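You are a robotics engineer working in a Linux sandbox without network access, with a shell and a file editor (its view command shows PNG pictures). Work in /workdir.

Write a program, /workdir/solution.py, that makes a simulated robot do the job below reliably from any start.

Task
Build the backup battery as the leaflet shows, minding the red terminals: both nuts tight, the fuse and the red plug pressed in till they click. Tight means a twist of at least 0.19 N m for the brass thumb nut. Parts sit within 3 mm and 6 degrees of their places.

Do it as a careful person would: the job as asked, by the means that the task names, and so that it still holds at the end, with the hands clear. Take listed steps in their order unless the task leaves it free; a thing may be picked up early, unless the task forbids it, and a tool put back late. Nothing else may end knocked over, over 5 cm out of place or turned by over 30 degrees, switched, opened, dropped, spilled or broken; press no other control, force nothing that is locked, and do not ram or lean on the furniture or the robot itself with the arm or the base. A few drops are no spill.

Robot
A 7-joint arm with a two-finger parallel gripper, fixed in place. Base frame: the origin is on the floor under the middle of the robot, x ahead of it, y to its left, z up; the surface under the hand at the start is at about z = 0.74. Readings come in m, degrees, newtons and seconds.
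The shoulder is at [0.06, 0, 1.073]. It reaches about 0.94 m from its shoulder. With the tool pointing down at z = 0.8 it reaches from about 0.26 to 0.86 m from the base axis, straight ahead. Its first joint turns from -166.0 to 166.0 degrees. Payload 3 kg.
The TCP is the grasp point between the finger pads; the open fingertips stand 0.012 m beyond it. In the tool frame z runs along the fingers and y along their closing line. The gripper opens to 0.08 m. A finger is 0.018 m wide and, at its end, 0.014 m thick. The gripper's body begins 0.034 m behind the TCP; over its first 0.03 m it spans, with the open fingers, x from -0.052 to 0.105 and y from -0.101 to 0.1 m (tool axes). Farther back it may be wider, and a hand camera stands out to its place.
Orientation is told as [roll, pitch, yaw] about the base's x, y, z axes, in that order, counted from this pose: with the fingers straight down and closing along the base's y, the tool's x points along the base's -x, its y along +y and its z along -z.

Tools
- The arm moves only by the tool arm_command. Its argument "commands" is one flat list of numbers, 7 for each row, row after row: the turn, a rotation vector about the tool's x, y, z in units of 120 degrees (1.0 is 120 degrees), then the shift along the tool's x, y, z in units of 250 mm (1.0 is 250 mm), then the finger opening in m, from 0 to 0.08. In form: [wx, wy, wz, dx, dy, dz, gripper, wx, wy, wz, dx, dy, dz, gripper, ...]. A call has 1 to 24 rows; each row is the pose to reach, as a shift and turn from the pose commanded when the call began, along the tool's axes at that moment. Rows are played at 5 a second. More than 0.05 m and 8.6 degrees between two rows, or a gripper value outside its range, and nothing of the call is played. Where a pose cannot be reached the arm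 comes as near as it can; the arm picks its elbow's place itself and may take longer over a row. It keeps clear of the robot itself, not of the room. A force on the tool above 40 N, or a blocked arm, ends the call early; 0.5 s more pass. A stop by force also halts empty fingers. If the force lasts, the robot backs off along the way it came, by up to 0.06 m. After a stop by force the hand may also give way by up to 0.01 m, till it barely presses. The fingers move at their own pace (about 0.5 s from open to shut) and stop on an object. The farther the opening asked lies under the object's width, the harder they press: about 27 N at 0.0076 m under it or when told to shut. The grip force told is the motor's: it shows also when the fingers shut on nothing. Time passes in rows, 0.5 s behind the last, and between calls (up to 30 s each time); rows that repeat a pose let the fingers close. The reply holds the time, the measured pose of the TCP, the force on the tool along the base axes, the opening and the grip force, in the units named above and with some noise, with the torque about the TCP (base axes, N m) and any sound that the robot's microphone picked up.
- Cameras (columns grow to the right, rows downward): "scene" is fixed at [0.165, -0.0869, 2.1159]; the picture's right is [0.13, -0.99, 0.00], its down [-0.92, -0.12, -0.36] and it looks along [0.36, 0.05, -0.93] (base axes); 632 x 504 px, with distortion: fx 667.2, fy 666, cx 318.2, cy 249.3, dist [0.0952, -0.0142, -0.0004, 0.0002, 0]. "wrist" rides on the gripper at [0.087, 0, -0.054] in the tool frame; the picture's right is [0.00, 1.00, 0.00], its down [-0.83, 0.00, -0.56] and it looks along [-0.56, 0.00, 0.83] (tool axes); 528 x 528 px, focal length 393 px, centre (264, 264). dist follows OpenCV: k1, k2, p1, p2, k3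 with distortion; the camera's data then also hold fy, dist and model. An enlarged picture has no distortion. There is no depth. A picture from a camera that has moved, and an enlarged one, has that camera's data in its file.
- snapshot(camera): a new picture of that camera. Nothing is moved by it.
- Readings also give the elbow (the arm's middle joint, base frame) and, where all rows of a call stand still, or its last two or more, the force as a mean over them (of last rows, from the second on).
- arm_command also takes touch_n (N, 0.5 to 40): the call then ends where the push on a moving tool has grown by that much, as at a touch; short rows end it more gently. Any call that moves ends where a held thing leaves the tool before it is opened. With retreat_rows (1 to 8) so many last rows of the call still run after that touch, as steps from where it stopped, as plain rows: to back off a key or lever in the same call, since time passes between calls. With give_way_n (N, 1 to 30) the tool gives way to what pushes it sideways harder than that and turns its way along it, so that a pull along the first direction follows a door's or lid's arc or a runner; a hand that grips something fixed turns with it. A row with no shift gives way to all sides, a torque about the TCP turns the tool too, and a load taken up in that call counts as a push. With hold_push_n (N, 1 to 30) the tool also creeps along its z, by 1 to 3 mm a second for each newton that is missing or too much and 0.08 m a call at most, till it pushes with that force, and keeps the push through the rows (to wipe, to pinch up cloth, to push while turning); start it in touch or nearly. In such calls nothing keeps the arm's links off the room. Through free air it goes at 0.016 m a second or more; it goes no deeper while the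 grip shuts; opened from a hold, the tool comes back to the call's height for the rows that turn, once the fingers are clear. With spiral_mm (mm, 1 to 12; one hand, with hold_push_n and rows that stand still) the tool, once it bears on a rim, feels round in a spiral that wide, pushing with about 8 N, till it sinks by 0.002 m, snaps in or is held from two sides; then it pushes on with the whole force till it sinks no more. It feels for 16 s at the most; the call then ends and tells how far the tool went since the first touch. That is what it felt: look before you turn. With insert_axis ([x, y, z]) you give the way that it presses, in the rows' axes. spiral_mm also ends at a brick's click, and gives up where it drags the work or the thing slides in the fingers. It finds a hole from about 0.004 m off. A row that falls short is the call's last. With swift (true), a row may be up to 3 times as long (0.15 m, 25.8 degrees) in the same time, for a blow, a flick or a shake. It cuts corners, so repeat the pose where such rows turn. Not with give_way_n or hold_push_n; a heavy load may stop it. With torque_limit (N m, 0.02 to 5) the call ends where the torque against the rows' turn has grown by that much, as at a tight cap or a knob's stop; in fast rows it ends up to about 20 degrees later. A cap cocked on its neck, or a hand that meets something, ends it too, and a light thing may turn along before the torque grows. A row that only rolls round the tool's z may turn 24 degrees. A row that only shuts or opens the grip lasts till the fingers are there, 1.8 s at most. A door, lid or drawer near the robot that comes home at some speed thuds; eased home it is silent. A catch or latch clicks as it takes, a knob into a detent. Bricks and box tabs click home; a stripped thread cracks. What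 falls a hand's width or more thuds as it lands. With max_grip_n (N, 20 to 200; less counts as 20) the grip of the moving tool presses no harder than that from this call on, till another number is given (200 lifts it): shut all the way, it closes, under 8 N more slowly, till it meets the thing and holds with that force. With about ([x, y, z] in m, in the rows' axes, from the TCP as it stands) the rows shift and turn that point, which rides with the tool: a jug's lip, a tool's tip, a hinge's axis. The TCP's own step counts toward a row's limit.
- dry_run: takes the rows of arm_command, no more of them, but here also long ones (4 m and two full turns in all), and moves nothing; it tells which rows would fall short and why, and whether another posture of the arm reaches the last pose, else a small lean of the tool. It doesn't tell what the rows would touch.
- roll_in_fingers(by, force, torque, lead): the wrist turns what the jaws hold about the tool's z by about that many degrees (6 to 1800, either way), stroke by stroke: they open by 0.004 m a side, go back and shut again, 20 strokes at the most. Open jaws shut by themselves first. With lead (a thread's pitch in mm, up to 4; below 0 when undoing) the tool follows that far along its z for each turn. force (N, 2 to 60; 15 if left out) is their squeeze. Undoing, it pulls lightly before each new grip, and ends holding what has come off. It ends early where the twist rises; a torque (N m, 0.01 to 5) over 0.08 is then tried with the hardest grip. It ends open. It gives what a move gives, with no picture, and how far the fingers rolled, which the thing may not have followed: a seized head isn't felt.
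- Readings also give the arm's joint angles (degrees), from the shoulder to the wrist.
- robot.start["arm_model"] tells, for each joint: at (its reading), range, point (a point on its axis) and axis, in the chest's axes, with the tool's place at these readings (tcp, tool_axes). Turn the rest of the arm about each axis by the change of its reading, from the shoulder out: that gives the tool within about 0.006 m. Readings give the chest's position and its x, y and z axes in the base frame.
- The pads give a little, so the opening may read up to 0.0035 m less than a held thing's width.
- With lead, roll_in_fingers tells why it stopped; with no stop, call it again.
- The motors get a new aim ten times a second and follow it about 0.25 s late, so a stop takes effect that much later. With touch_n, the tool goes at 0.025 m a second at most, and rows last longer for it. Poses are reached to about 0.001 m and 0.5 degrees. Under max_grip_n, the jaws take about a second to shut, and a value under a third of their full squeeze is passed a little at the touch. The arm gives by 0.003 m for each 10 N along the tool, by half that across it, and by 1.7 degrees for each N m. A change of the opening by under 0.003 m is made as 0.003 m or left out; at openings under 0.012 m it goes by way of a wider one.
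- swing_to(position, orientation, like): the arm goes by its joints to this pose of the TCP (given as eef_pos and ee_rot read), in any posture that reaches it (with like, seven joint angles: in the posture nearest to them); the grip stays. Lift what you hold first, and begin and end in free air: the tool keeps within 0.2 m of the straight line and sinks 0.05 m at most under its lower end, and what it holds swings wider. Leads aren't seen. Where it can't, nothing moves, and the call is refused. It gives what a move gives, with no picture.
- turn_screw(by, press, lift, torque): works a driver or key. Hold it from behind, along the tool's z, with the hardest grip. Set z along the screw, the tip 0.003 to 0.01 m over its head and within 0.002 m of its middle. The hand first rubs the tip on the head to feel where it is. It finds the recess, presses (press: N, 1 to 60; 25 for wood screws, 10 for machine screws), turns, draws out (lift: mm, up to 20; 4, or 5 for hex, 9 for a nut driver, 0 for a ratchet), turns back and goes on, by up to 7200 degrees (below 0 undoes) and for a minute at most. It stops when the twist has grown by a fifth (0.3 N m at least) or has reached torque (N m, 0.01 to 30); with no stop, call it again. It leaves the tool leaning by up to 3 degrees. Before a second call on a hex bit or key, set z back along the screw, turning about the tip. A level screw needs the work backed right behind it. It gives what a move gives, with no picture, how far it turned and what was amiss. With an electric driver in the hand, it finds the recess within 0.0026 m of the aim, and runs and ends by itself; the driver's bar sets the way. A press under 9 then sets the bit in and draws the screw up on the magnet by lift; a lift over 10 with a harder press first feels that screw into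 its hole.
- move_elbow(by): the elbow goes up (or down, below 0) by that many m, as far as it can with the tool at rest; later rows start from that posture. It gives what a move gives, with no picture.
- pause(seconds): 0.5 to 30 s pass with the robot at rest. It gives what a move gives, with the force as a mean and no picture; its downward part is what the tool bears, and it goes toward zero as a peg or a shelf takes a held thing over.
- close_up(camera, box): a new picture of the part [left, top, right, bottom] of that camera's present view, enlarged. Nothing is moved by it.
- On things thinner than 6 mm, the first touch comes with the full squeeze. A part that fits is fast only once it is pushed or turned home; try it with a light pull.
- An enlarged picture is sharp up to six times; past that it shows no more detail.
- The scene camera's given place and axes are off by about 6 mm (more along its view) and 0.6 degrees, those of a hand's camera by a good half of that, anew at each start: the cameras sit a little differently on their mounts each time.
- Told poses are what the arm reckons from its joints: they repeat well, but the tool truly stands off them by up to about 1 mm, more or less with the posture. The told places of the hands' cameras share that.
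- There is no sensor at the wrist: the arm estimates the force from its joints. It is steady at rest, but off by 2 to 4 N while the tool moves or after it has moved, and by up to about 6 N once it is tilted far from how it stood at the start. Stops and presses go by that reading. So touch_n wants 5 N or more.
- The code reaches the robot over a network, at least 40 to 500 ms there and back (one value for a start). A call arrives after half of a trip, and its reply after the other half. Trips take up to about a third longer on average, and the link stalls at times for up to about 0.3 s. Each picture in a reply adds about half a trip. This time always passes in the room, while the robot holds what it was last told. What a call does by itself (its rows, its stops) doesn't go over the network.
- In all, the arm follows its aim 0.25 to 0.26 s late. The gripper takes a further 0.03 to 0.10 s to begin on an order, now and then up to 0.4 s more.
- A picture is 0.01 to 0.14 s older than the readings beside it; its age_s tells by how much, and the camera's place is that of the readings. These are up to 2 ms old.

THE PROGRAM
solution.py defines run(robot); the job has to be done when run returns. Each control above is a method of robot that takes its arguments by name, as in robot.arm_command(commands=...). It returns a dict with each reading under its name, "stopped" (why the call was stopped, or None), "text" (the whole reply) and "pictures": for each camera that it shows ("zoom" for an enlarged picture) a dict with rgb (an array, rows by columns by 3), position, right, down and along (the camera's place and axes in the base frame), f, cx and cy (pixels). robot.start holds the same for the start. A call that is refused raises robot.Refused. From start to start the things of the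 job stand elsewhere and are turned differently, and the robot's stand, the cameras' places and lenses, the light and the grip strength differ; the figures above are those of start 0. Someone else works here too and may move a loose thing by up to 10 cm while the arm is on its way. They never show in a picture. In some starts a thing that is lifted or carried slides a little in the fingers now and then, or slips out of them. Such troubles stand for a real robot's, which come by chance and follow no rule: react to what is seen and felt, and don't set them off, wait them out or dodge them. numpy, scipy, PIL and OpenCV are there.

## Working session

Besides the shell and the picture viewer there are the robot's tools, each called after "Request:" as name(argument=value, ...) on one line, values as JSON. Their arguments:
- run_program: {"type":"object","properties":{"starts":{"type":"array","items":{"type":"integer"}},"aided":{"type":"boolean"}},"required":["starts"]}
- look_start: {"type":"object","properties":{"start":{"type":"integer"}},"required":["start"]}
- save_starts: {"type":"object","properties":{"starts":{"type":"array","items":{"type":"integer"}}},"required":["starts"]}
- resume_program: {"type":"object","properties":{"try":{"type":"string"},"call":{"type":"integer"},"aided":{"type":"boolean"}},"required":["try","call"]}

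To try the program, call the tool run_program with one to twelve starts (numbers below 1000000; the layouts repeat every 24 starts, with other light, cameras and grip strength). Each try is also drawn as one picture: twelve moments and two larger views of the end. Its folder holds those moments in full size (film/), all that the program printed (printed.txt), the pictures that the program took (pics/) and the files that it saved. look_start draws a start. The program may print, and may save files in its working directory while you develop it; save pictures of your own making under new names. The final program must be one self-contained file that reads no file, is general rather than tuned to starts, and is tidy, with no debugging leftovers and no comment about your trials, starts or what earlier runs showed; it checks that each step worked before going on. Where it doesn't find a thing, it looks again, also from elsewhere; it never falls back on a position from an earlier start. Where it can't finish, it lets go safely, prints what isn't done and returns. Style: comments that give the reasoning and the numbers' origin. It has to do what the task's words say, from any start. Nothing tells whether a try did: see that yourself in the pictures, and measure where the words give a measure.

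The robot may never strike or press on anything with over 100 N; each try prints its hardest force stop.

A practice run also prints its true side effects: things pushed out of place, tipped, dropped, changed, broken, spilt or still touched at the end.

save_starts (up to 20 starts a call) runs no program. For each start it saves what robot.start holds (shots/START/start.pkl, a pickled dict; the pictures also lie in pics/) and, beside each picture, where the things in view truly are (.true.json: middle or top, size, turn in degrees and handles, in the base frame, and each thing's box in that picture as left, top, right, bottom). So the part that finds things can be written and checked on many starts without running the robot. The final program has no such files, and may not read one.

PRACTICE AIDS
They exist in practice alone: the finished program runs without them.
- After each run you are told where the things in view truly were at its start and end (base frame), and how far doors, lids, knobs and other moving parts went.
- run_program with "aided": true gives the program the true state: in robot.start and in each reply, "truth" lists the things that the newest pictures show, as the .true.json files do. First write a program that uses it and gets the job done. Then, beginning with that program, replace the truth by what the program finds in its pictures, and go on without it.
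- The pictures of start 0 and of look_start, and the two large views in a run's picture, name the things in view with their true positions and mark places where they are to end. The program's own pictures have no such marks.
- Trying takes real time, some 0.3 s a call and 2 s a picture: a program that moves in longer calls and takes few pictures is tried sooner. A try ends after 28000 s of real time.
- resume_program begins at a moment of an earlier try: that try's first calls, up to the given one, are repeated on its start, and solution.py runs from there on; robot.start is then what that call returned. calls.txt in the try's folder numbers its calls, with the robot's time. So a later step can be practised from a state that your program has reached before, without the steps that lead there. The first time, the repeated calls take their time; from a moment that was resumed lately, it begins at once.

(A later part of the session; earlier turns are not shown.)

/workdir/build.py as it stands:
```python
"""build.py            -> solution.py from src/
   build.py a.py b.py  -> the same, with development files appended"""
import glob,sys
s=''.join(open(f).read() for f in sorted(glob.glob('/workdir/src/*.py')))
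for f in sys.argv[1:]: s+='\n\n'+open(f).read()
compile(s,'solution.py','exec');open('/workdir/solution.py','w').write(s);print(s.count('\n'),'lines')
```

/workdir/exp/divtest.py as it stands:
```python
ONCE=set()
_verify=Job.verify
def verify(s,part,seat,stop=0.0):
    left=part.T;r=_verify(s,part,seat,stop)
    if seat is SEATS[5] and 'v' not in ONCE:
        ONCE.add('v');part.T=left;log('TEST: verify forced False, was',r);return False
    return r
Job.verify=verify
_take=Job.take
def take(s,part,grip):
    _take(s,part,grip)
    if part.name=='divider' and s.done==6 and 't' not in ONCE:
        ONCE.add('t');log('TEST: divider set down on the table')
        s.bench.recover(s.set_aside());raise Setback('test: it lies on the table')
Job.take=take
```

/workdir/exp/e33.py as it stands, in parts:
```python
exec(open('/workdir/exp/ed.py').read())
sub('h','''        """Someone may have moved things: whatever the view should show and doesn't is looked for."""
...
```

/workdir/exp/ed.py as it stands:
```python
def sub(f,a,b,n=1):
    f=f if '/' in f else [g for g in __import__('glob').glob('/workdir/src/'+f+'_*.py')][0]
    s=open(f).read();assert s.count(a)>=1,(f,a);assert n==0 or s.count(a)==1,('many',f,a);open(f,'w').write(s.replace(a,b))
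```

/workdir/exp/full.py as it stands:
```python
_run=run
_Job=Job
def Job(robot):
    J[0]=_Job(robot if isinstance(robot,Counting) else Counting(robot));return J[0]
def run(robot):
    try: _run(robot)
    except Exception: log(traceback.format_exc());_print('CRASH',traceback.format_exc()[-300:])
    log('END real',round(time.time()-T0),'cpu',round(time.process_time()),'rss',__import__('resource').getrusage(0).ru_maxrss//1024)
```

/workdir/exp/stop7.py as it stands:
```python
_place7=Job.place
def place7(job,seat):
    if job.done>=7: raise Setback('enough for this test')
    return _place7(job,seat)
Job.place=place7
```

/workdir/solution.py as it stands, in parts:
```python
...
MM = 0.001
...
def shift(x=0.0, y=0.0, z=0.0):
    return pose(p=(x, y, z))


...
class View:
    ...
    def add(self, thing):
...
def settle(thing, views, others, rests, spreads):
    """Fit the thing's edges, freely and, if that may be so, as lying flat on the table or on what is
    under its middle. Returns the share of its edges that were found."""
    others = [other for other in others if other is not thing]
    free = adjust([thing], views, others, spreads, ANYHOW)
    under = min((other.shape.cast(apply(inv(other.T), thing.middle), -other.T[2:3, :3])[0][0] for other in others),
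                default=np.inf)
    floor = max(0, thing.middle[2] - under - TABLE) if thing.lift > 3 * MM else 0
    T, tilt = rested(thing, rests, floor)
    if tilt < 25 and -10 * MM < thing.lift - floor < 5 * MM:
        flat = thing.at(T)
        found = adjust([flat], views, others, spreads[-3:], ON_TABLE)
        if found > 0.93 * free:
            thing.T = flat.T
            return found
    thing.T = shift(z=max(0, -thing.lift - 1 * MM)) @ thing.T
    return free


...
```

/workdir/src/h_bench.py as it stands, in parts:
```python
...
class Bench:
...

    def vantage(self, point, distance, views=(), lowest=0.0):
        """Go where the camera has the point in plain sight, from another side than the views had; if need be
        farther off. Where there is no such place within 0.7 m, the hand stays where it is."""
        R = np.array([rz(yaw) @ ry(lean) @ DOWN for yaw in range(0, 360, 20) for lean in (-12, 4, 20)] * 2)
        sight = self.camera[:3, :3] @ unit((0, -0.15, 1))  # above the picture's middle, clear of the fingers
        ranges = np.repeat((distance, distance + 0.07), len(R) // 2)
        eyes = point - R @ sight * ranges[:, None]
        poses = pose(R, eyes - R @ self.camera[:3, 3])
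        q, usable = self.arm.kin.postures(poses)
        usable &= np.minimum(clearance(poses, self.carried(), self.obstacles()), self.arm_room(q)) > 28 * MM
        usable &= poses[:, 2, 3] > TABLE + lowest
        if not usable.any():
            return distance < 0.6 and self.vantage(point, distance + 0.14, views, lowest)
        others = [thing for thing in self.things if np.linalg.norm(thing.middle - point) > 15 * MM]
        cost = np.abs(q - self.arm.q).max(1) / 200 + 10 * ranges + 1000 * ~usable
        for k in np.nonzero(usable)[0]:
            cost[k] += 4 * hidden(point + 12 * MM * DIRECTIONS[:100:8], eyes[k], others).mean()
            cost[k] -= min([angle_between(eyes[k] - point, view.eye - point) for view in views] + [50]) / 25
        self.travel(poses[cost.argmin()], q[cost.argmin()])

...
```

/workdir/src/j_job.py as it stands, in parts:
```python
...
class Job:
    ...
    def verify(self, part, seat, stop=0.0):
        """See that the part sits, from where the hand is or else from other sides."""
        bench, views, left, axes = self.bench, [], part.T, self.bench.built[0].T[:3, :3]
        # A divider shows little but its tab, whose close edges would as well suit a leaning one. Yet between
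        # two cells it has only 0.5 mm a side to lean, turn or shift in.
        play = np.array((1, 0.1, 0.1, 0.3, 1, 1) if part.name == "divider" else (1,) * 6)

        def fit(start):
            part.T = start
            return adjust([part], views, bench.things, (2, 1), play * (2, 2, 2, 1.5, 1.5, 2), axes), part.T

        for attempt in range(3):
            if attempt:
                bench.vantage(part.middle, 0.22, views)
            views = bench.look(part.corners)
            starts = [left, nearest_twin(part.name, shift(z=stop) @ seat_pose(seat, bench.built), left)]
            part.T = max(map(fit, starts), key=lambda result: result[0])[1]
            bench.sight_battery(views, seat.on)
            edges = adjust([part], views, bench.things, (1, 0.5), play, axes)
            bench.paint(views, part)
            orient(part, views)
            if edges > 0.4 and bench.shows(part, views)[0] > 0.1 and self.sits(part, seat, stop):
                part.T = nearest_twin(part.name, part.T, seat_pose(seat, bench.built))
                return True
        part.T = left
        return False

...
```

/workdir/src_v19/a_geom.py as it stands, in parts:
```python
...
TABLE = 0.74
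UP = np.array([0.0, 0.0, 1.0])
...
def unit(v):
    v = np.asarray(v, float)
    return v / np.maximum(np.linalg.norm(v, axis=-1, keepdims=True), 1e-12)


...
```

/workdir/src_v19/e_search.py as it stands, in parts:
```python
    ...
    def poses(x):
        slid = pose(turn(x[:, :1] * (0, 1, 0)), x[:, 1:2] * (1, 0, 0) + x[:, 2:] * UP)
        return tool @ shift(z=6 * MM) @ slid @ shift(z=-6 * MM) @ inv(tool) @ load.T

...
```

View /workdir/tmp/m.png

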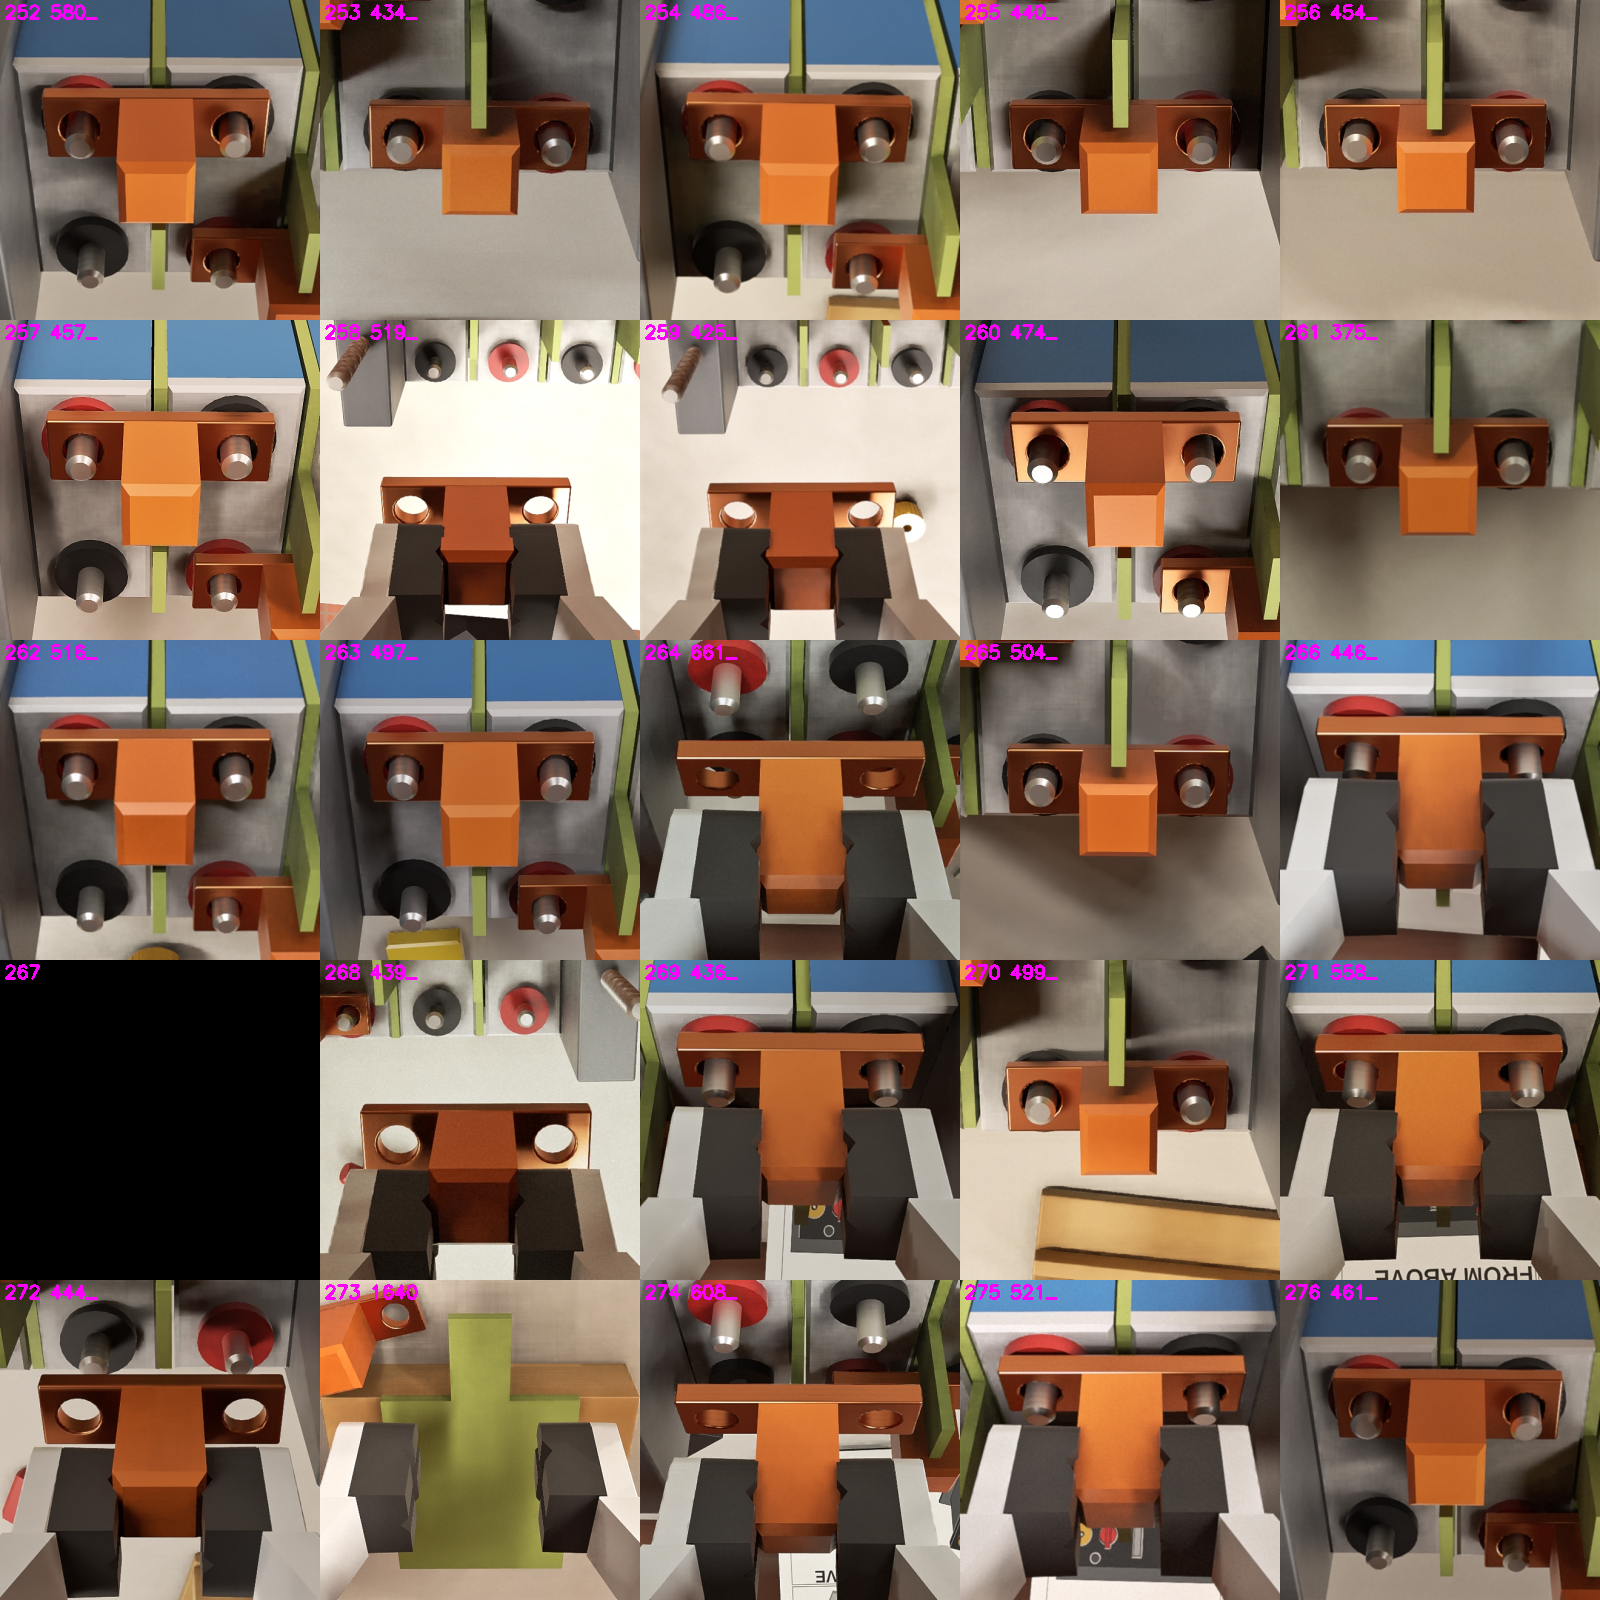

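```bash
cd /workdir && grep -n "checkpoint 6" -A200 runs/066_start252/log.txt | grep -v "battery\|  load" | cut -c1-200 | tail -42; cat > exp/e34.py <<'EOF'
exec(open('/workdir/exp/ed.py').read())
sub('h','''    def vantage(self, point, distance, views=(), lowest=0.0):
        """Go where the camera has the point in plain sight, from another side than the views had; if need be
        farther off. Where there is no such place within 0.7 m, the hand stays where it is."""
''','''    def vantage(self, point, distance, views=(), lowest=0.0, normal=UP):
        """Go where the camera has the point in plain sight, from another side than the views had, and 20 degrees
        or more off the plane with this normal; if need be farther off. Where there is no such place within 0.7 m,
        the hand stays where it is."""
''')
sub('h','''        usable &= poses[:, 2, 3] > TABLE + lowest
''','''        usable &= (poses[:, 2, 3] > TABLE + lowest) & (np.abs((eyes - point) @ normal) > 0.35 * ranges)
''')
sub('h','views, lowest)\n','views, lowest, normal)\n')
sub('j','''        # two cells it has only 0.5 mm a side to lean, turn or shift in.
        play = np.array((1, 0.1, 0.1, 0.3, 1, 1) if part.name == "divider" else (1,) * 6)
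''','''        # two cells it has only 0.5 mm a side to lean, turn or shift in. Within its own plane it may catch on
        # the frame's wall and tip, and that doesn't show edge-on.
        play, normal = ((1, 0.1, 0.1, 0.3, 1, 1), axes[:, 0]) if part.name == "divider" else ((1,) * 6, UP)
''')
sub('j','''(2, 1), play * (2, 2, 2, 1.5, 1.5, 2), axes), part.T''','''(2, 1), np.multiply(play, (2, 2, 2, 1.5, 1.5, 2)), axes), part.T''')
sub('j','''            if attempt:
                bench.vantage(part.middle, 0.22, views)
''','''            if attempt or abs(unit((self.arm.T @ bench.camera)[:3, 3] - part.middle) @ normal) < 0.3:
                bench.vantage(part.middle, 0.22, views, normal=normal)
''')
EOF
python3 exp/e34.py; sed -n '/def verify/,/def choose/p' src/j_job.py; cat exp/resume.py; sed -n '/^def adjust/,$p' src/d_view.py
```

```text
109-[ 327  532.4] PRINT the right divider: test: it lies on the table
110-[ 327  532.4] plan the right divider NONE 0.2s
111-[ 327  532.4] RECONSIDER [array([0.19, 0.55, 0.74])] [array([0.62, 0.88, 0.86])]
112-[ 378  602.4]   now [('leaflet', array([0.62, 0.88, 0.86])), ('divider', array([0.19, 0.55, 0.74]))] 21
113-[ 378  602.4] plan the right divider at [0.19 0.55 0.74] w 56.0 tcp [13.68  0.   40.74] lean 15>15 table [0.73 0.35 0.76] tilt 90>90 cost 8.0 24.6s
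114-[ 383  626.5]   inspect [0.96 0.64] [-0.43  0.46 -0.04]mm [ 0.05 -0.18 -0.05]deg lift -0.8 tilt 90
115-[ 383  626.5] PRINT the right divider: the divider lies otherwise than it seemed
116-[ 383  626.5] plan the right divider NONE 0.2s
117-[ 383  626.5] RECONSIDER [array([0.19, 0.55, 0.74])] [array([0.62, 0.88, 0.86])]
118-[ 435  704.6]   now [('leaflet', array([0.61, 0.89, 0.86])), ('divider', array([0.19, 0.55, 0.74]))] 21
119-[ 435  704.6] plan the right divider at [0.19 0.55 0.74] w 56.0 tcp [13.68  0.   42.19] lean 15>15 table [0.73 0.35 0.76] tilt 90>90 cost 8.0 11.9s
120-[ 440  726.4]   inspect [0.96 0.69] [ 0.   -0.26 -0.1 ]mm [0.04 0.   0.  ]deg lift -0.0 tilt 90
122-[ 453  745.5]    ! swing_to the held thing left the tool; the commanded pose is now the measured one F [0.3, -0.6, -1.4] g 0.0 thud ['heard: thud']
123-[ 454  748.9]   recover divider [0.21 0.55 0.74] shows (np.float64(0.0), np.float64(0.0))
124-[ 462  759.7]   found [0.22 0.55 0.74] [0.97 0.76] lift -0.0 tilt 90
125-[ 462  759.7] PRINT the right divider: the divider slipped out of the fingers
126-[ 462  759.7] plan the right divider at [0.22 0.55 0.74] w 56.0 tcp [-13.68  -0.    40.74] lean 15>15 table [0.73 0.35 0.76] tilt 90>90 cost 8.0 9.5s
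127-[ 467  775.3]   inspect [0.97 0.72] [ 0.41 -0.29  0.17]mm [ 0.12  0.2  -0.69]deg lift -1.0 tilt 90
128-[ 467  775.3] PRINT the right divider: the divider lies otherwise than it seemed
129-[ 467  775.3] plan the right divider NONE 0.1s
130-[ 467  775.3] RECONSIDER [array([0.22, 0.55, 0.74])] [array([0.61, 0.89, 0.86])]
131-[ 519  852.9]   now [('leaflet', array([0.62, 0.88, 0.86])), ('divider', array([0.22, 0.55, 0.74]))] 21
132-[ 519  852.9] plan the right divider at [0.22 0.55 0.74] w 56.0 tcp [13.68 -0.   40.74] lean 15>15 table [0.73 0.35 0.76] tilt 90>90 cost 8.0 10.9s
133-[ 524  872.6]   inspect [0.97 0.66] [-0.    0.13  0.17]mm [-0.02  0.   -0.  ]deg lift -0.0 tilt 90
136-[ 545  905.8] plan the right divider at [0.7  0.31 0.76] w 16.0 tcp [ 4.69  0.   93.41] lean 36>54 seat cost 0.2 2.6s
137-[ 551  915.6]   inspect [1.   0.67] [-0.21 -0.24  0.62]mm [-0.12  0.04 -0.04]deg lift 16.0 tilt 90
146-[ 587  966.3] VERIFY the right divider False 0.22 0.00
147-[ 587  966.3]   recover divider [0.56 0.61 0.81] shows (np.float64(0.0), np.float64(0.0))
148-[ 596  980.0]   found [0.55 0.61 0.82] [0.1  0.31] lift 24.8 tilt 9
149-[ 596  980.0] PRINT the right divider: it doesn't sit right
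150-[ 596  980.0] plan the right divider at [0.55 0.61 0.82] w 16.0 tcp [ 0.29  0.   92.78] lean 11>6 seat cost 0.0 0.5s
151-[ 601  993.2]   inspect [0.75 0.58] [-0.45 -1.17 -0.41]mm [-0.56  0.18 -0.35]deg lift 24.4 tilt 9
153-[ 615 1018.3] PRINT the right divider: the divider has slid almost out of the fingers
154-[ 615 1018.3] plan the right divider at [0.56 0.61 0.82] w 16.0 tcp [ 1.79  0.   95.52] lean 19>18 seat cost 0.2 0.6s
155-[ 619 1021.7]   recover divider [0.56 0.61 0.82] shows (np.float64(0.13371390267864958), np.float64(0.464223605829902))
156-[ 670 1098.9]   found [0.56 0.61 0.79] [0.06 0.22] lift 0.0 tilt 0
157-[ 670 1098.9] PRINT the right divider: the divider isn't where it was
159-[ 672 1098.9]   sits [-0.03  0.38  2.14]mm [ 0.05 -0.04  0.06]deg
160-[ 672 1098.9] VERIFY the right divider True 0.54 0.68
161-[ 672 1098.9] PRINT Given up: enough for this test.
162-[ 673 1110.3] PRINT Not done: the rear link, the left front link, the right front link, the lid, the left nut, the right nut, the fuse, the plug.
163-[ 673 1110.3] END real 1028 cpu 200 rss 565
    def verify(self, part, seat, stop=0.0):
        """See that the part sits, from where the hand is or else from other sides."""
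        bench, views, left, axes = self.bench, [], part.T, self.bench.built[0].T[:3, :3]
        # A divider shows little but its tab, whose close edges would as well suit a leaning one. Yet between
        # two cells it has only 0.5 mm a side to lean, turn or shift in. Within its own plane it may catch on
        # the frame's wall and tip, and that doesn't show edge-on.
        play, normal = ((1, 0.1, 0.1, 0.3, 1, 1), axes[:, 0]) if part.name == "divider" else ((1,) * 6, UP)

        def fit(start):
            part.T = start
            return adjust([part], views, bench.things, (2, 1), np.multiply(play, (2, 2, 2, 1.5, 1.5, 2)), axes), part.T

        for attempt in range(3):
            if attempt or abs(unit((self.arm.T @ bench.camera)[:3, 3] - part.middle) @ normal) < 0.3:
                bench.vantage(part.middle, 0.22, views, normal=normal)
            views = bench.look(part.corners)
            starts = [left, nearest_twin(part.name, shift(z=stop) @ seat_pose(seat, bench.built), left)]
            part.T = max(map(fit, starts), key=lambda result: result[0])[1]
            bench.sight_battery(views, seat.on)
            edges = adjust([part], views, bench.things, (1, 0.5), play, axes)
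            bench.paint(views, part)
            orient(part, views)
            if edges > 0.4 and bench.shows(part, views)[0] > 0.1 and self.sits(part, seat, stop):
                part.T = nearest_twin(part.name, part.T, seat_pose(seat, bench.built))
                return True
        part.T = left
        return False

    def choose(self, seat):
def _resume(robot):
    job=restore(robot,f'/workdir/runs/{RES[0]}/cp_{RES[1]}.pkl');job.done=RES[1];job.bench.survey=lambda:None
    return job
def Job(robot): return _resume(robot)
def adjust(things, views, others, spreads, slack, axes=np.eye(3), calibrate=False):
    """Move the things as one piece till their edges lie on those in the views, from coarse spreads (mm)
    to fine; slack counts along the axes. With calibrate each moves by itself, and the camera's mount is
    fitted too. Returns the share of the edges that were found."""
    optics = views[0].optics
    pivots = [pose(axes, thing.middle) for thing in (things if calibrate else things[:1])]
    pieces = [k * calibrate for k in range(len(things))]
    slack = np.reshape([MOUNT_SLACK if calibrate else (1e-6,) * 6] + [slack] * len(pivots), (-1, 2, 3))
    stiffness = (slack * [[np.pi / 180], [MM]]).ravel() ** -2.0
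    x, mount = np.zeros(len(stiffness)), optics.mount
    rests = [inv(pivots[k]) @ thing.T for k, thing in zip(pieces, things)]
    probes = [nudge(e) for e in np.eye(6) * 1e-5]
    for spread in np.array(spreads) * MM:
        terms = []
        for (k, thing, rest), view in itertools.product(zip(pieces, things, rests), views):
            outline = Outline(thing, view, 3 * spread, others)
            if len(outline.points):
                C, A = inv(view.camera), thing.T @ inv(rest)
                J = [outline.moved(inv(p) @ C @ thing.T) for p in probes]
                J += [outline.moved(C @ A @ p @ rest) for p in probes]
                # Neighbouring edge points err alike, so one view counts as 30 points at most.
                weight = min(1, 30 / len(outline.points)) / ((0.2 * MM) ** 2 + (0.6 * outline.scale) ** 2)
                terms.append((thing, outline, np.array(J).T / 1e-5, np.r_[0:6, 6 * k + 6:6 * k + 12], weight))
        for _ in range(4):
            H, b, beliefs = np.diag(stiffness), -stiffness * x, [np.zeros(10)]
            for thing, outline, J, columns, weight in terms:
                way, belief = outline.match(outline.moved(inv(outline.view.camera) @ thing.T), spread)
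                H[np.ix_(columns, columns)] += weight * J.T @ (J * belief[:, None])
                b[columns] += weight * J.T @ (belief * way)
                beliefs.append(belief)
            x += np.linalg.solve(H, b)
            optics.mount = mount @ nudge(x[:6]) if calibrate else mount
            for k, thing, rest in zip(pieces, things, rests):
                thing.T = pivots[k] @ nudge(x[6 * k + 6:6 * k + 12]) @ rest
    return float(np.concatenate(beliefs).mean())
```

```bash
cd /workdir && grep -v "battery\|    [a-z]* " runs/066_start250/log.txt | cut -c1-200 | head -48; grep -c slipped runs/066_*/printed.txt
```

```text
[  45   56.9] mount [ 0.6  -2.44 -8.68]mm [ 0.15  0.02 -0.07]deg grip 0.1
[  45   56.9] checkpoint 0 real 109
[  45   56.9] plan cell 1 at [0.25 0.55 0.79] w 56.0 tcp [ 0.58  0.   85.74] lean 12>12 seat cost 0.3 6.7s
[  50   89.7]   inspect [0.72 0.48] [ 0.72 -0.24  0.  ]mm [ 0.   -0.    0.17]deg lift 0.0 tilt 0
[  60  102.8]   load 0.62 [ 0.47 -0.46  0.51]mm [ 0.04 -0.11 -0.13]deg g 0.0559 27.2
[  62  105.3]    ! swing_to the held thing left the tool; the commanded pose is now the measured one F [0.2, 0.1, 1.1] g 0.0 thud ['heard: thud']
[  63  109.2]   recover cell [0.33 0.55 0.79] shows (np.float64(0.0), np.float64(0.0))
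[  72  120.8]   found [0.31 0.46 0.75] [0.93 0.71] lift -0.0 tilt 90
[  72  120.8] PRINT cell 1: the cell slipped out of the fingers
[  72  120.8] plan cell 1 at [0.44 0.35 0.79] w 56.0 tcp [ 0.58  0.   85.74] lean 12>12 seat cost 0.3 1.5s
[  77  129.5]   inspect [0.69 0.41] [ 0.78 -0.44  0.  ]mm [ 0.   -0.    0.46]deg lift 0.0 tilt 0
[  87  142.7]   load 0.57 [0.3  0.08 0.39]mm [-0.26 -0.15 -0.01]deg g 0.0559 27.2
[  92  153.3]   load 0.72 [ 0.65 -0.33 -0.1 ]mm [-0.02  0.01  0.01]deg g 0.0559 27.2
[  95  160.2]   load 0.72 [-0.08  0.04 -0.05]mm [-0.03  0.18 -0.02]deg g 0.0559 27.3
[ 105  170.6]   sits [ 1.03 -0.57  0.93]mm [-0.18 -0.32 -0.11]deg
[ 105  170.6] VERIFY cell 1 True 0.61 0.73
[ 105  170.6] checkpoint 1 real 207
[ 105  170.6] plan cell 3 at [0.52 0.73 0.79] w 56.0 tcp [ 1.4   0.   85.42] lean 30>30 table [0.39 0.35 0.74] tilt 0>0 cost 0.3 6.5s
[ 111  186.3]   inspect [0.74 0.48] [1.53 0.69 0.  ]mm [-0.   -0.   -0.22]deg lift -0.0 tilt 0
[ 121  199.8]   load 0.59 [-0.25  1.11  0.75]mm [ 0.18  0.63 -0.05]deg g 0.0559 27.1
[ 125  207.1]   load 0.58 [ 0.12 -1.2  -0.41]mm [-0.08  0.14 -0.16]deg g 0.0559 27.1
[ 131  215.6] plan cell 3 at [0.4  0.34 0.79] w 56.0 tcp [ 0.   0.  85.8] lean 0>0 seat cost 0.3 0.9s
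[ 136  220.5]   inspect [0.66 0.52] [-0.25  0.29 -0.4 ]mm [-0.11 -0.17  0.1 ]deg lift -0.0 tilt 0
[ 146  233.3]   load 0.61 [ 0.14 -0.23  0.82]mm [-0.1   0.1   0.05]deg g 0.0559 26.8
[ 150  238.6]   load 0.67 [ 0.    0.38 -0.1 ]mm [-0.02 -0.05  0.08]deg g 0.0559 26.8
[ 153  245.3]   load 0.72 [0.42 0.02 0.1 ]mm [ 0.04 -0.31 -0.04]deg g 0.0559 27.3
[ 169  261.0]   sits [-0.95  0.43  1.32]mm [0.04 0.52 0.17]deg
[ 169  261.0] VERIFY cell 3 True 0.67 0.65
[ 169  261.0] checkpoint 2 real 293
[ 169  261.0] plan cell 2 at [0.35 0.79 0.79] w 27.0 tcp [ 0.    0.58 85.74] lean 12>12 table [0.39 0.35 0.74] tilt 0>0 cost 1.3 8.0s
[ 175  275.5]   inspect [0.81 0.53] [-1.3   0.41  0.  ]mm [-0.   -0.   -0.54]deg lift -0.0 tilt 0
[ 185  288.8]   load 0.63 [ 0.2  -0.64  0.36]mm [-0.21 -0.68  0.07]deg g 0.0269 26.6
[ 187  291.4]    ! swing_to the held thing left the tool; the commanded pose is now the measured one F [-1.2, 0.5, 1.5] g 0.0 thud ['heard: thud']
[ 188  293.9]   recover cell [0.34 0.77 0.79] shows (np.float64(0.0), np.float64(0.0))
[ 197  305.8]   found [0.42 0.87 0.77] [0.02 0.13] lift -0.0 tilt 90
[ 197  305.8] PRINT cell 2: the cell slipped out of the fingers
[ 197  305.8] plan cell 2 at [0.31 0.46 0.75] w 56.0 tcp [ 8.04  0.   70.58] lean 24>66 table [0.3  0.47 0.74] tilt 0>0 cost 0.7 9.9s
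[ 202  327.5]   recover cell [0.42 0.87 0.77] shows (np.float64(-0.23387238554144307), np.float64(0.7346595264502034))
[ 212  340.6]   found [0.42 0.87 0.77] [0.58 0.48] lift -1.0 tilt 95
[ 212  340.6] PRINT cell 2: a cell lies 0.010 m from where it was
[ 212  340.6] plan cell 2 at [0.31 0.46 0.75] w 56.0 tcp [ 8.04  0.   70.58] lean 24>66 table [0.3  0.47 0.74] tilt 0>0 cost 0.7 9.5s
[ 217  358.8]   inspect [0.78 0.6 ] [ 0.    0.01 -0.35]mm [-0.13  0.   -0.  ]deg lift -0.0 tilt 90
[ 227  372.1]   load 0.33 [ 0.04  0.25 -0.11]mm [0.67 0.28 0.07]deg g 0.0559 26.6
[ 232  378.5]   load 0.57 [ 0.05  0.78 -0.03]mm [-0.27 -0.05 -0.02]deg g 0.0559 27.2
[ 238  387.2] plan cell 2 at [0.3  0.47 0.79] w 56.0 tcp [ 0.   0.  85.8] lean 0>0 seat cost 0.3 0.7s
[ 243  393.6]   inspect [0.8  0.75] [-1.39  0.95  0.15]mm [ 0.01 -0.03  0.55]deg lift 0.0 tilt 0
[ 253  405.8]   load 0.73 [-0.22  0.33  0.69]mm [0.18 0.13 0.16]deg g 0.0559 27.2
[ 257  411.6]   load 0.69 [-0.29 -0.13 -0.19]mm [-0.01  0.09  0.03]deg g 0.0559 27.1
runs/066_start250/printed.txt:2
runs/066_start252/printed.txt:1
runs/066_start257/printed.txt:0
runs/066_start260/printed.txt:4
runs/066_start264/printed.txt:2
runs/066_start273/printed.txt:1
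```

```bash
cd /workdir && cat > exp/e35.py <<'EOF'
exec(open('/workdir/exp/ed.py').read())
sub('e','''    thing.T = shift(z=max(0, -thing.lift - 1 * MM)) @ thing.T
''','''    # The arm's own error may put it 1 mm into the table; but that would leave nothing to grip on a flat divider.
    thing.T = shift(z=max(0, -thing.lift - 1 * MM * (thing.name != "divider"))) @ thing.T
''')
EOF
python3 exp/e35.py
python3 - <<'EOF'
s=open('/workdir/exp/divtest.py').read()
s=s.replace("s.done==6 and 't' not in ONCE","s.done in(5,6) and s.done not in ONCE").replace("ONCE.add('t')","ONCE.add(s.done)")
open('/workdir/exp/divtest.py','w').write(s)
EOF
python3 build.py exp/devrun.py exp/hooks.py exp/divtest.py exp/stop7.py exp/full.py; python3 -c "import ast;ast.parse(open('solution.py').read())"
```

```text
2864 lines
```

Request:
run_program(starts=[264,260,257,253,268,261], aided=true)

```text
start 264: the program ran to its end; ended at 738 s after 513 calls; force stops 2, the hardest at 44 N; side effects: none; picture: runs/067_start264/film.png
truly, at the start (base frame, m): battery frame middle [0.643, -0.114, 0.821], turned -88.0 degrees; blue battery cell middle [0.621, 0.326, 0.79], turned -75.0 degrees; blue battery cell middle [0.581, 0.108, 0.79], turned 83.0 degrees; blue battery cell middle [0.762, 0.168, 0.79], turned -168.0 degrees; blue battery cell middle [0.578, 0.268, 0.79], turned 90.0 degrees; green cell divider middle [0.669, 0.164, 0.796], turned -85.0 degrees; orange cell link middle [0.48, -0.413, 0.753], turned -170.0 degrees; green cell divider middle [0.673, 0.121, 0.796], turned -85.0 degrees; orange cell link middle [0.74, -0.192, 0.753], turned -6.0 degrees; green cell divider middle [0.676, 0.084, 0.796], turned -85.0 degrees; orange cell link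 middle [0.756, -0.143, 0.753], turned -152.0 degrees; black battery lid middle [0.878, -0.243, 0.764], turned -4.0 degrees; brass thumb nut middle [0.59, 0.016, 0.748], turned -86.0 degrees; brass thumb nut middle [0.556, -0.122, 0.748], turned -64.0 degrees; yellow fuse middle [0.641, 0.019, 0.744], turned -65.0 degrees; red isolator plug middle [0.461, -0.355, 0.749], turned 105.0 degrees
truly, at the end (base frame, m): battery frame middle [0.643, -0.114, 0.821], turned -88.0 degrees; blue battery cell middle [0.644, -0.13, 0.799], turned -87.0 degrees; blue battery cell middle [0.641, -0.069, 0.799], turned -87.0 degrees; blue battery cell middle [0.642, -0.099, 0.799], turned 92.0 degrees; blue battery cell middle [0.645, -0.16, 0.799], turned 93.0 degrees; green cell divider middle [0.643, -0.115, 0.813], turned 93.0 degrees; orange cell link middle [0.48, -0.413, 0.753], turned -170.0 degrees; green cell divider middle [0.644, -0.146, 0.813], turned -87.0 degrees; orange cell link middle [0.74, -0.192, 0.753], turned -6.0 degrees; green cell divider middle [0.641, -0.084, 0.813], turned -88.0 degrees; orange cell link middle [0.756, -0.143, 0.753], turned -152.0 degrees; black battery lid middle [0.878, -0.243, 0.764], turned -4.0 degrees; brass thumb nut middle [0.59, 0.016, 0.748], turned -86.0 degrees; brass thumb nut middle [0.556, -0.122, 0.748], turned -64.0 degrees; yellow fuse middle [0.641, 0.019, 0.744], turned -65.0 degrees; red isolator plug middle [0.461, -0.355, 0.749], turned 105.0 degrees
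the left divider: it doesn't sit right
the middle divider: test: it lies on the table
the right divider: test: it lies on the table
the right divider: the divider slipped out of the fingers
the right divider: it won't go in
Given up: enough for this test.
Not done: the rear link, the left front link, the right front link, the lid, the left nut, the right nut, the fuse, the plug.

start 260: the program ran to its end; ended at 694 s after 405 calls; force stops 0; side effects: none; picture: runs/067_start260/film.png
truly, at the start (base frame, m): battery frame middle [0.453, 0.066, 0.821], turned 49.0 degrees; blue battery cell middle [0.66, 0.042, 0.79], turned 88.0 degrees; blue battery cell middle [0.542, 0.34, 0.79], turned -67.0 degrees; blue battery cell middle [0.79, 0.094, 0.79], turned -170.0 degrees; blue battery cell middle [0.749, 0.268, 0.79], turned -149.0 degrees; green cell divider middle [0.618, 0.277, 0.796], turned -86.0 degrees; orange cell link middle [0.633, 0.12, 0.753], turned 25.0 degrees; green cell divider middle [0.621, 0.235, 0.796], turned -86.0 degrees; orange cell link middle [0.625, -0.029, 0.753], turned -8.0 degrees; green cell divider middle [0.623, 0.197, 0.796], turned -86.0 degrees; orange cell link middle [0.485, -0.22, 0.753], turned -115.0 degrees; black battery lid middle [0.931, -0.134, 0.764], turned 152.0 degrees; brass thumb nut middle [0.706, -0.093, 0.748], turned -67.0 degrees; brass thumb nut middle [0.733, -0.317, 0.748], turned 69.0 degrees; yellow fuse middle [0.745, -0.019, 0.744], turned 58.0 degrees; red isolator plug middle [0.622, -0.362, 0.749], turned 79.0 degrees
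truly, at the end (base frame, m): battery frame middle [0.453, 0.066, 0.821], turned 49.0 degrees; blue battery cell middle [0.443, 0.054, 0.799], turned -131.0 degrees; blue battery cell middle [0.482, 0.101, 0.799], turned -131.0 degrees; blue battery cell middle [0.462, 0.078, 0.799], turned 49.0 degrees; blue battery cell middle [0.422, 0.032, 0.799], turned 49.0 degrees; green cell divider middle [0.452, 0.066, 0.813], turned -131.0 degrees; orange cell link middle [0.633, 0.12, 0.753], turned 25.0 degrees; green cell divider middle [0.473, 0.09, 0.813], turned 49.0 degrees; orange cell link middle [0.625, -0.029, 0.753], turned -8.0 degrees; green cell divider middle [0.433, 0.043, 0.813], turned 49.0 degrees; orange cell link middle [0.485, -0.22, 0.753], turned -115.0 degrees; black battery lid middle [0.931, -0.134, 0.764], turned 152.0 degrees; brass thumb nut middle [0.706, -0.093, 0.748], turned -67.0 degrees; brass thumb nut middle [0.733, -0.317, 0.748], turned 69.0 degrees; yellow fuse middle [0.745, -0.019, 0.744], turned 58.0 degrees; red isolator plug middle [0.622, -0.362, 0.749], turned 79.0 degrees
the left divider: it doesn't sit right
the middle divider: test: it lies on the table
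the right divider: test: it lies on the table
Given up: enough for this test.
Not done: the rear link, the left front link, the right front link, the lid, the left nut, the right nut, the fuse, the plug.

start 257: the program ran to its end; ended at 1248 s after 813 calls; force stops 0; side effects: none; picture: runs/067_start257/film.png
truly, at the start (base frame, m): battery frame middle [0.462, -0.402, 0.821], turned -132.0 degrees; blue battery cell middle [0.551, -0.516, 0.79], turned -135.0 degrees; blue battery cell middle [0.602, -0.196, 0.79], turned -1.0 degrees; blue battery cell middle [0.362, -0.204, 0.79], turned 122.0 degrees; blue battery cell middle [0.496, -0.113, 0.79], turned 89.0 degrees; green cell divider middle [0.672, -0.257, 0.796], turned -130.0 degrees; orange cell link middle [0.305, -0.348, 0.753], turned -41.0 degrees; green cell divider middle [0.645, -0.29, 0.796], turned -130.0 degrees; orange cell link middle [0.44, -0.279, 0.753], turned 26.0 degrees; green cell divider middle [0.621, -0.318, 0.796], turned -130.0 degrees; orange cell link middle [0.409, -0.723, 0.753], turned -7.0 degrees; black battery lid middle [0.083, -0.621, 0.764], turned -36.0 degrees; brass thumb nut middle [0.252, -0.511, 0.748], turned 119.0 degrees; brass thumb nut middle [0.31, -0.316, 0.748], turned 150.0 degrees; yellow fuse middle [0.187, -0.332, 0.744], turned -61.0 degrees; red isolator plug middle [0.145, -0.476, 0.749], turned 100.0 degrees
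truly, at the end (base frame, m): battery frame middle [0.468, -0.42, 0.821], turned -130.0 degrees; blue battery cell middle [0.459, -0.431, 0.799], turned -130.0 degrees; blue battery cell middle [0.498, -0.385, 0.799], turned -130.0 degrees; blue battery cell middle [0.439, -0.455, 0.799], turned 50.0 degrees; blue battery cell middle [0.478, -0.408, 0.799], turned 50.0 degrees; green cell divider middle [0.449, -0.443, 0.813], turned 50.0 degrees; orange cell link middle [0.305, -0.348, 0.753], turned -41.0 degrees; green cell divider middle [0.488, -0.396, 0.813], turned -130.0 degrees; orange cell link middle [0.44, -0.279, 0.753], turned 26.0 degrees; green cell divider middle [0.469, -0.42, 0.813], turned 50.0 degrees; orange cell link middle [0.409, -0.723, 0.753], turned -7.0 degrees; black battery lid middle [0.083, -0.621, 0.764], turned -36.0 degrees; brass thumb nut middle [0.252, -0.511, 0.748], turned 119.0 degrees; brass thumb nut middle [0.31, -0.316, 0.748], turned 150.0 degrees; yellow fuse middle [0.187, -0.332, 0.744], turned -61.0 degrees; red isolator plug middle [0.145, -0.476, 0.749], turned 100.0 degrees
the left divider: the divider lies otherwise than it seemed
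the left divider: it doesn't sit right
the left divider: a divider lies 0.187 m from where it was
the middle divider: test: it lies on the table
the right divider: test: it lies on the table
the right divider: it won't go in
the right divider: it doesn't sit right
the right divider: the divider isn't where it was
Given up: enough for this test.
Not done: the rear link, the left front link, the right front link, the lid, the left nut, the right nut, the fuse, the plug.

start 253: the program ran to its end; ended at 740 s after 470 calls; force stops 0; side effects: none; picture: runs/067_start253/film.png
truly, at the start (base frame, m): battery frame middle [0.531, 0.512, 0.821], turned 48.0 degrees; blue battery cell middle [0.115, 0.584, 0.79], turned -140.0 degrees; blue battery cell middle [0.271, 0.755, 0.79], turned 161.0 degrees; blue battery cell middle [0.488, 0.665, 0.79], turned -150.0 degrees; blue battery cell middle [0.255, 0.598, 0.79], turned -110.0 degrees; green cell divider middle [0.352, 0.67, 0.796], turned -43.0 degrees; orange cell link middle [0.403, 0.342, 0.753], turned -137.0 degrees; green cell divider middle [0.382, 0.64, 0.796], turned -43.0 degrees; orange cell link middle [0.578, 0.224, 0.753], turned -85.0 degrees; green cell divider middle [0.41, 0.615, 0.796], turned -43.0 degrees; orange cell link middle [0.449, 0.119, 0.753], turned 109.0 degrees; black battery lid middle [0.805, 0.452, 0.764], turned 102.0 degrees; brass thumb nut middle [0.491, 0.202, 0.748], turned 160.0 degrees; brass thumb nut middle [0.482, 0.111, 0.748], turned 40.0 degrees; yellow fuse middle [0.556, 0.412, 0.744], turned -43.0 degrees; red isolator plug middle [0.572, 0.127, 0.749], turned -50.0 degrees
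truly, at the end (base frame, m): battery frame middle [0.532, 0.513, 0.821], turned 48.0 degrees; blue battery cell middle [0.542, 0.524, 0.799], turned 48.0 degrees; blue battery cell middle [0.502, 0.478, 0.799], turned 48.0 degrees; blue battery cell middle [0.563, 0.547, 0.799], turned -132.0 degrees; blue battery cell middle [0.522, 0.501, 0.799], turned -132.0 degrees; green cell divider middle [0.552, 0.536, 0.813], turned -132.0 degrees; orange cell link middle [0.403, 0.342, 0.753], turned -137.0 degrees; green cell divider middle [0.512, 0.49, 0.813], turned 48.0 degrees; orange cell link middle [0.578, 0.224, 0.753], turned -85.0 degrees; green cell divider middle [0.533, 0.513, 0.813], turned -132.0 degrees; orange cell link middle [0.449, 0.119, 0.753], turned 109.0 degrees; black battery lid middle [0.805, 0.452, 0.764], turned 102.0 degrees; brass thumb nut middle [0.491, 0.202, 0.748], turned 160.0 degrees; brass thumb nut middle [0.482, 0.111, 0.748], turned 40.0 degrees; yellow fuse middle [0.556, 0.412, 0.744], turned -43.0 degrees; red isolator plug middle [0.572, 0.127, 0.749], turned -50.0 degrees
the left divider: it doesn't sit right
the middle divider: test: it lies on the table
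the right divider: the divider seems to have been moved
the right divider: the divider isn't where it was
the right divider: test: it lies on the table
Given up: enough for this test.
Not done: the rear link, the left front link, the right front link, the lid, the left nut, the right nut, the fuse, the plug.

start 268: the program ran to its end; ended at 2303 s after 1285 calls; force stops 0; side effects: none; picture: runs/067_start268/film.png
truly, at the start (base frame, m): battery frame middle [0.498, 0.542, 0.821], turned -44.0 degrees; blue battery cell middle [0.356, 0.394, 0.79], turned -126.0 degrees; blue battery cell middle [0.153, 0.753, 0.79], turned 150.0 degrees; blue battery cell middle [0.222, 0.571, 0.79], turned 114.0 degrees; blue battery cell middle [0.316, 0.534, 0.79], turned 93.0 degrees; green cell divider middle [0.354, 0.756, 0.796], turned -30.0 degrees; orange cell link middle [0.517, 0.322, 0.753], turned 94.0 degrees; green cell divider middle [0.391, 0.735, 0.796], turned -30.0 degrees; orange cell link middle [0.795, 0.299, 0.753], turned 120.0 degrees; green cell divider middle [0.423, 0.717, 0.796], turned -30.0 degrees; orange cell link middle [0.705, 0.316, 0.769], turned -34.0 degrees; black battery lid middle [0.562, 0.64, 0.764], turned -61.0 degrees; brass thumb nut middle [0.672, 0.521, 0.748], turned 108.0 degrees; brass thumb nut middle [0.595, 0.237, 0.748], turned -84.0 degrees; yellow fuse middle [0.811, 0.222, 0.744], turned 16.0 degrees; red isolator plug middle [0.376, 0.464, 0.749], turned -83.0 degrees
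truly, at the end (base frame, m): battery frame middle [0.498, 0.542, 0.821], turned -44.0 degrees; blue battery cell middle [0.509, 0.532, 0.799], turned -44.0 degrees; blue battery cell middle [0.465, 0.574, 0.799], turned -45.0 degrees; blue battery cell middle [0.531, 0.511, 0.799], turned 136.0 degrees; blue battery cell middle [0.488, 0.554, 0.799], turned 135.0 degrees; green cell divider middle [0.499, 0.543, 0.813], turned -44.0 degrees; orange cell link middle [0.517, 0.322, 0.753], turned 94.0 degrees; green cell divider middle [0.223, 0.573, 0.741], turned -3.0 degrees; orange cell link middle [0.795, 0.299, 0.753], turned 120.0 degrees; green cell divider middle [0.477, 0.564, 0.813], turned -45.0 degrees; orange cell link middle [0.705, 0.316, 0.769], turned -34.0 degrees; black battery lid middle [0.562, 0.64, 0.764], turned -61.0 degrees; brass thumb nut middle [0.672, 0.521, 0.748], turned 108.0 degrees; brass thumb nut middle [0.595, 0.237, 0.748], turned -84.0 degrees; yellow fuse middle [0.811, 0.222, 0.744], turned 16.0 degrees; red isolator plug middle [0.376, 0.464, 0.749], turned -83.0 degrees
cell 2: the arm fell short
the left divider: it doesn't sit right
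the middle divider: test: it lies on the table
the right divider: test: it lies on the table
the right divider: the divider has shifted in the fingers
Given up: the right divider isn't in its place.
Not done: the right divider, the rear link, the left front link, the right front link, the lid, the left nut, the right nut, the fuse, the plug.

start 261: the program ran to its end; ended at 830 s after 515 calls; force stops 0; side effects: none; picture: runs/067_start261/film.png
truly, at the start (base frame, m): battery frame middle [0.6, 0.496, 0.821], turned -46.0 degrees; blue battery cell middle [0.475, 0.422, 0.79], turned 161.0 degrees; blue battery cell middle [0.394, 0.443, 0.79], turned 27.0 degrees; blue battery cell middle [0.363, 0.716, 0.79], turned -160.0 degrees; blue battery cell middle [0.307, 0.649, 0.79], turned 52.0 degrees; green cell divider middle [0.463, 0.685, 0.796], turned -62.0 degrees; orange cell link middle [0.852, 0.316, 0.763], turned -98.0 degrees; green cell divider middle [0.483, 0.647, 0.796], turned -62.0 degrees; orange cell link middle [0.771, 0.358, 0.759], turned -123.0 degrees; green cell divider middle [0.5, 0.614, 0.796], turned -62.0 degrees; orange cell link middle [0.63, 0.252, 0.753], turned -115.0 degrees; black battery lid middle [0.822, 0.488, 0.781], turned 152.0 degrees; brass thumb nut middle [0.609, 0.324, 0.748], turned -118.0 degrees; brass thumb nut middle [0.788, 0.16, 0.748], turned -89.0 degrees; yellow fuse middle [0.565, 0.362, 0.744], turned -175.0 degrees; red isolator plug middle [0.629, 0.177, 0.749], turned -140.0 degrees
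truly, at the end (base frame, m): battery frame middle [0.6, 0.496, 0.821], turned -46.0 degrees; blue battery cell middle [0.611, 0.485, 0.799], turned -46.0 degrees; blue battery cell middle [0.59, 0.507, 0.799], turned 134.0 degrees; blue battery cell middle [0.632, 0.463, 0.799], turned 134.0 degrees; blue battery cell middle [0.569, 0.529, 0.799], turned -46.0 degrees; green cell divider middle [0.621, 0.474, 0.813], turned 134.0 degrees; orange cell link middle [0.852, 0.316, 0.763], turned -98.0 degrees; green cell divider middle [0.579, 0.517, 0.813], turned 134.0 degrees; orange cell link middle [0.771, 0.358, 0.759], turned -123.0 degrees; green cell divider middle [0.601, 0.495, 0.813], turned 134.0 degrees; orange cell link middle [0.63, 0.252, 0.753], turned -115.0 degrees; black battery lid middle [0.822, 0.488, 0.781], turned 152.0 degrees; brass thumb nut middle [0.609, 0.324, 0.748], turned -118.0 degrees; brass thumb nut middle [0.788, 0.16, 0.748], turned -89.0 degrees; yellow fuse middle [0.565, 0.362, 0.744], turned -175.0 degrees; red isolator plug middle [0.629, 0.177, 0.749], turned -140.0 degrees
the left divider: it doesn't sit right
the middle divider: test: it lies on the table
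the right divider: the divider lies otherwise than it seemed
the right divider: test: it lies on the table
the right divider: the divider has shifted in the fingers
the right divider: it doesn't sit right
Given up: enough for this test.
Not done: the rear link, the left front link, the right front link, the lid, the left nut, the right nut, the fuse, the plug.
```

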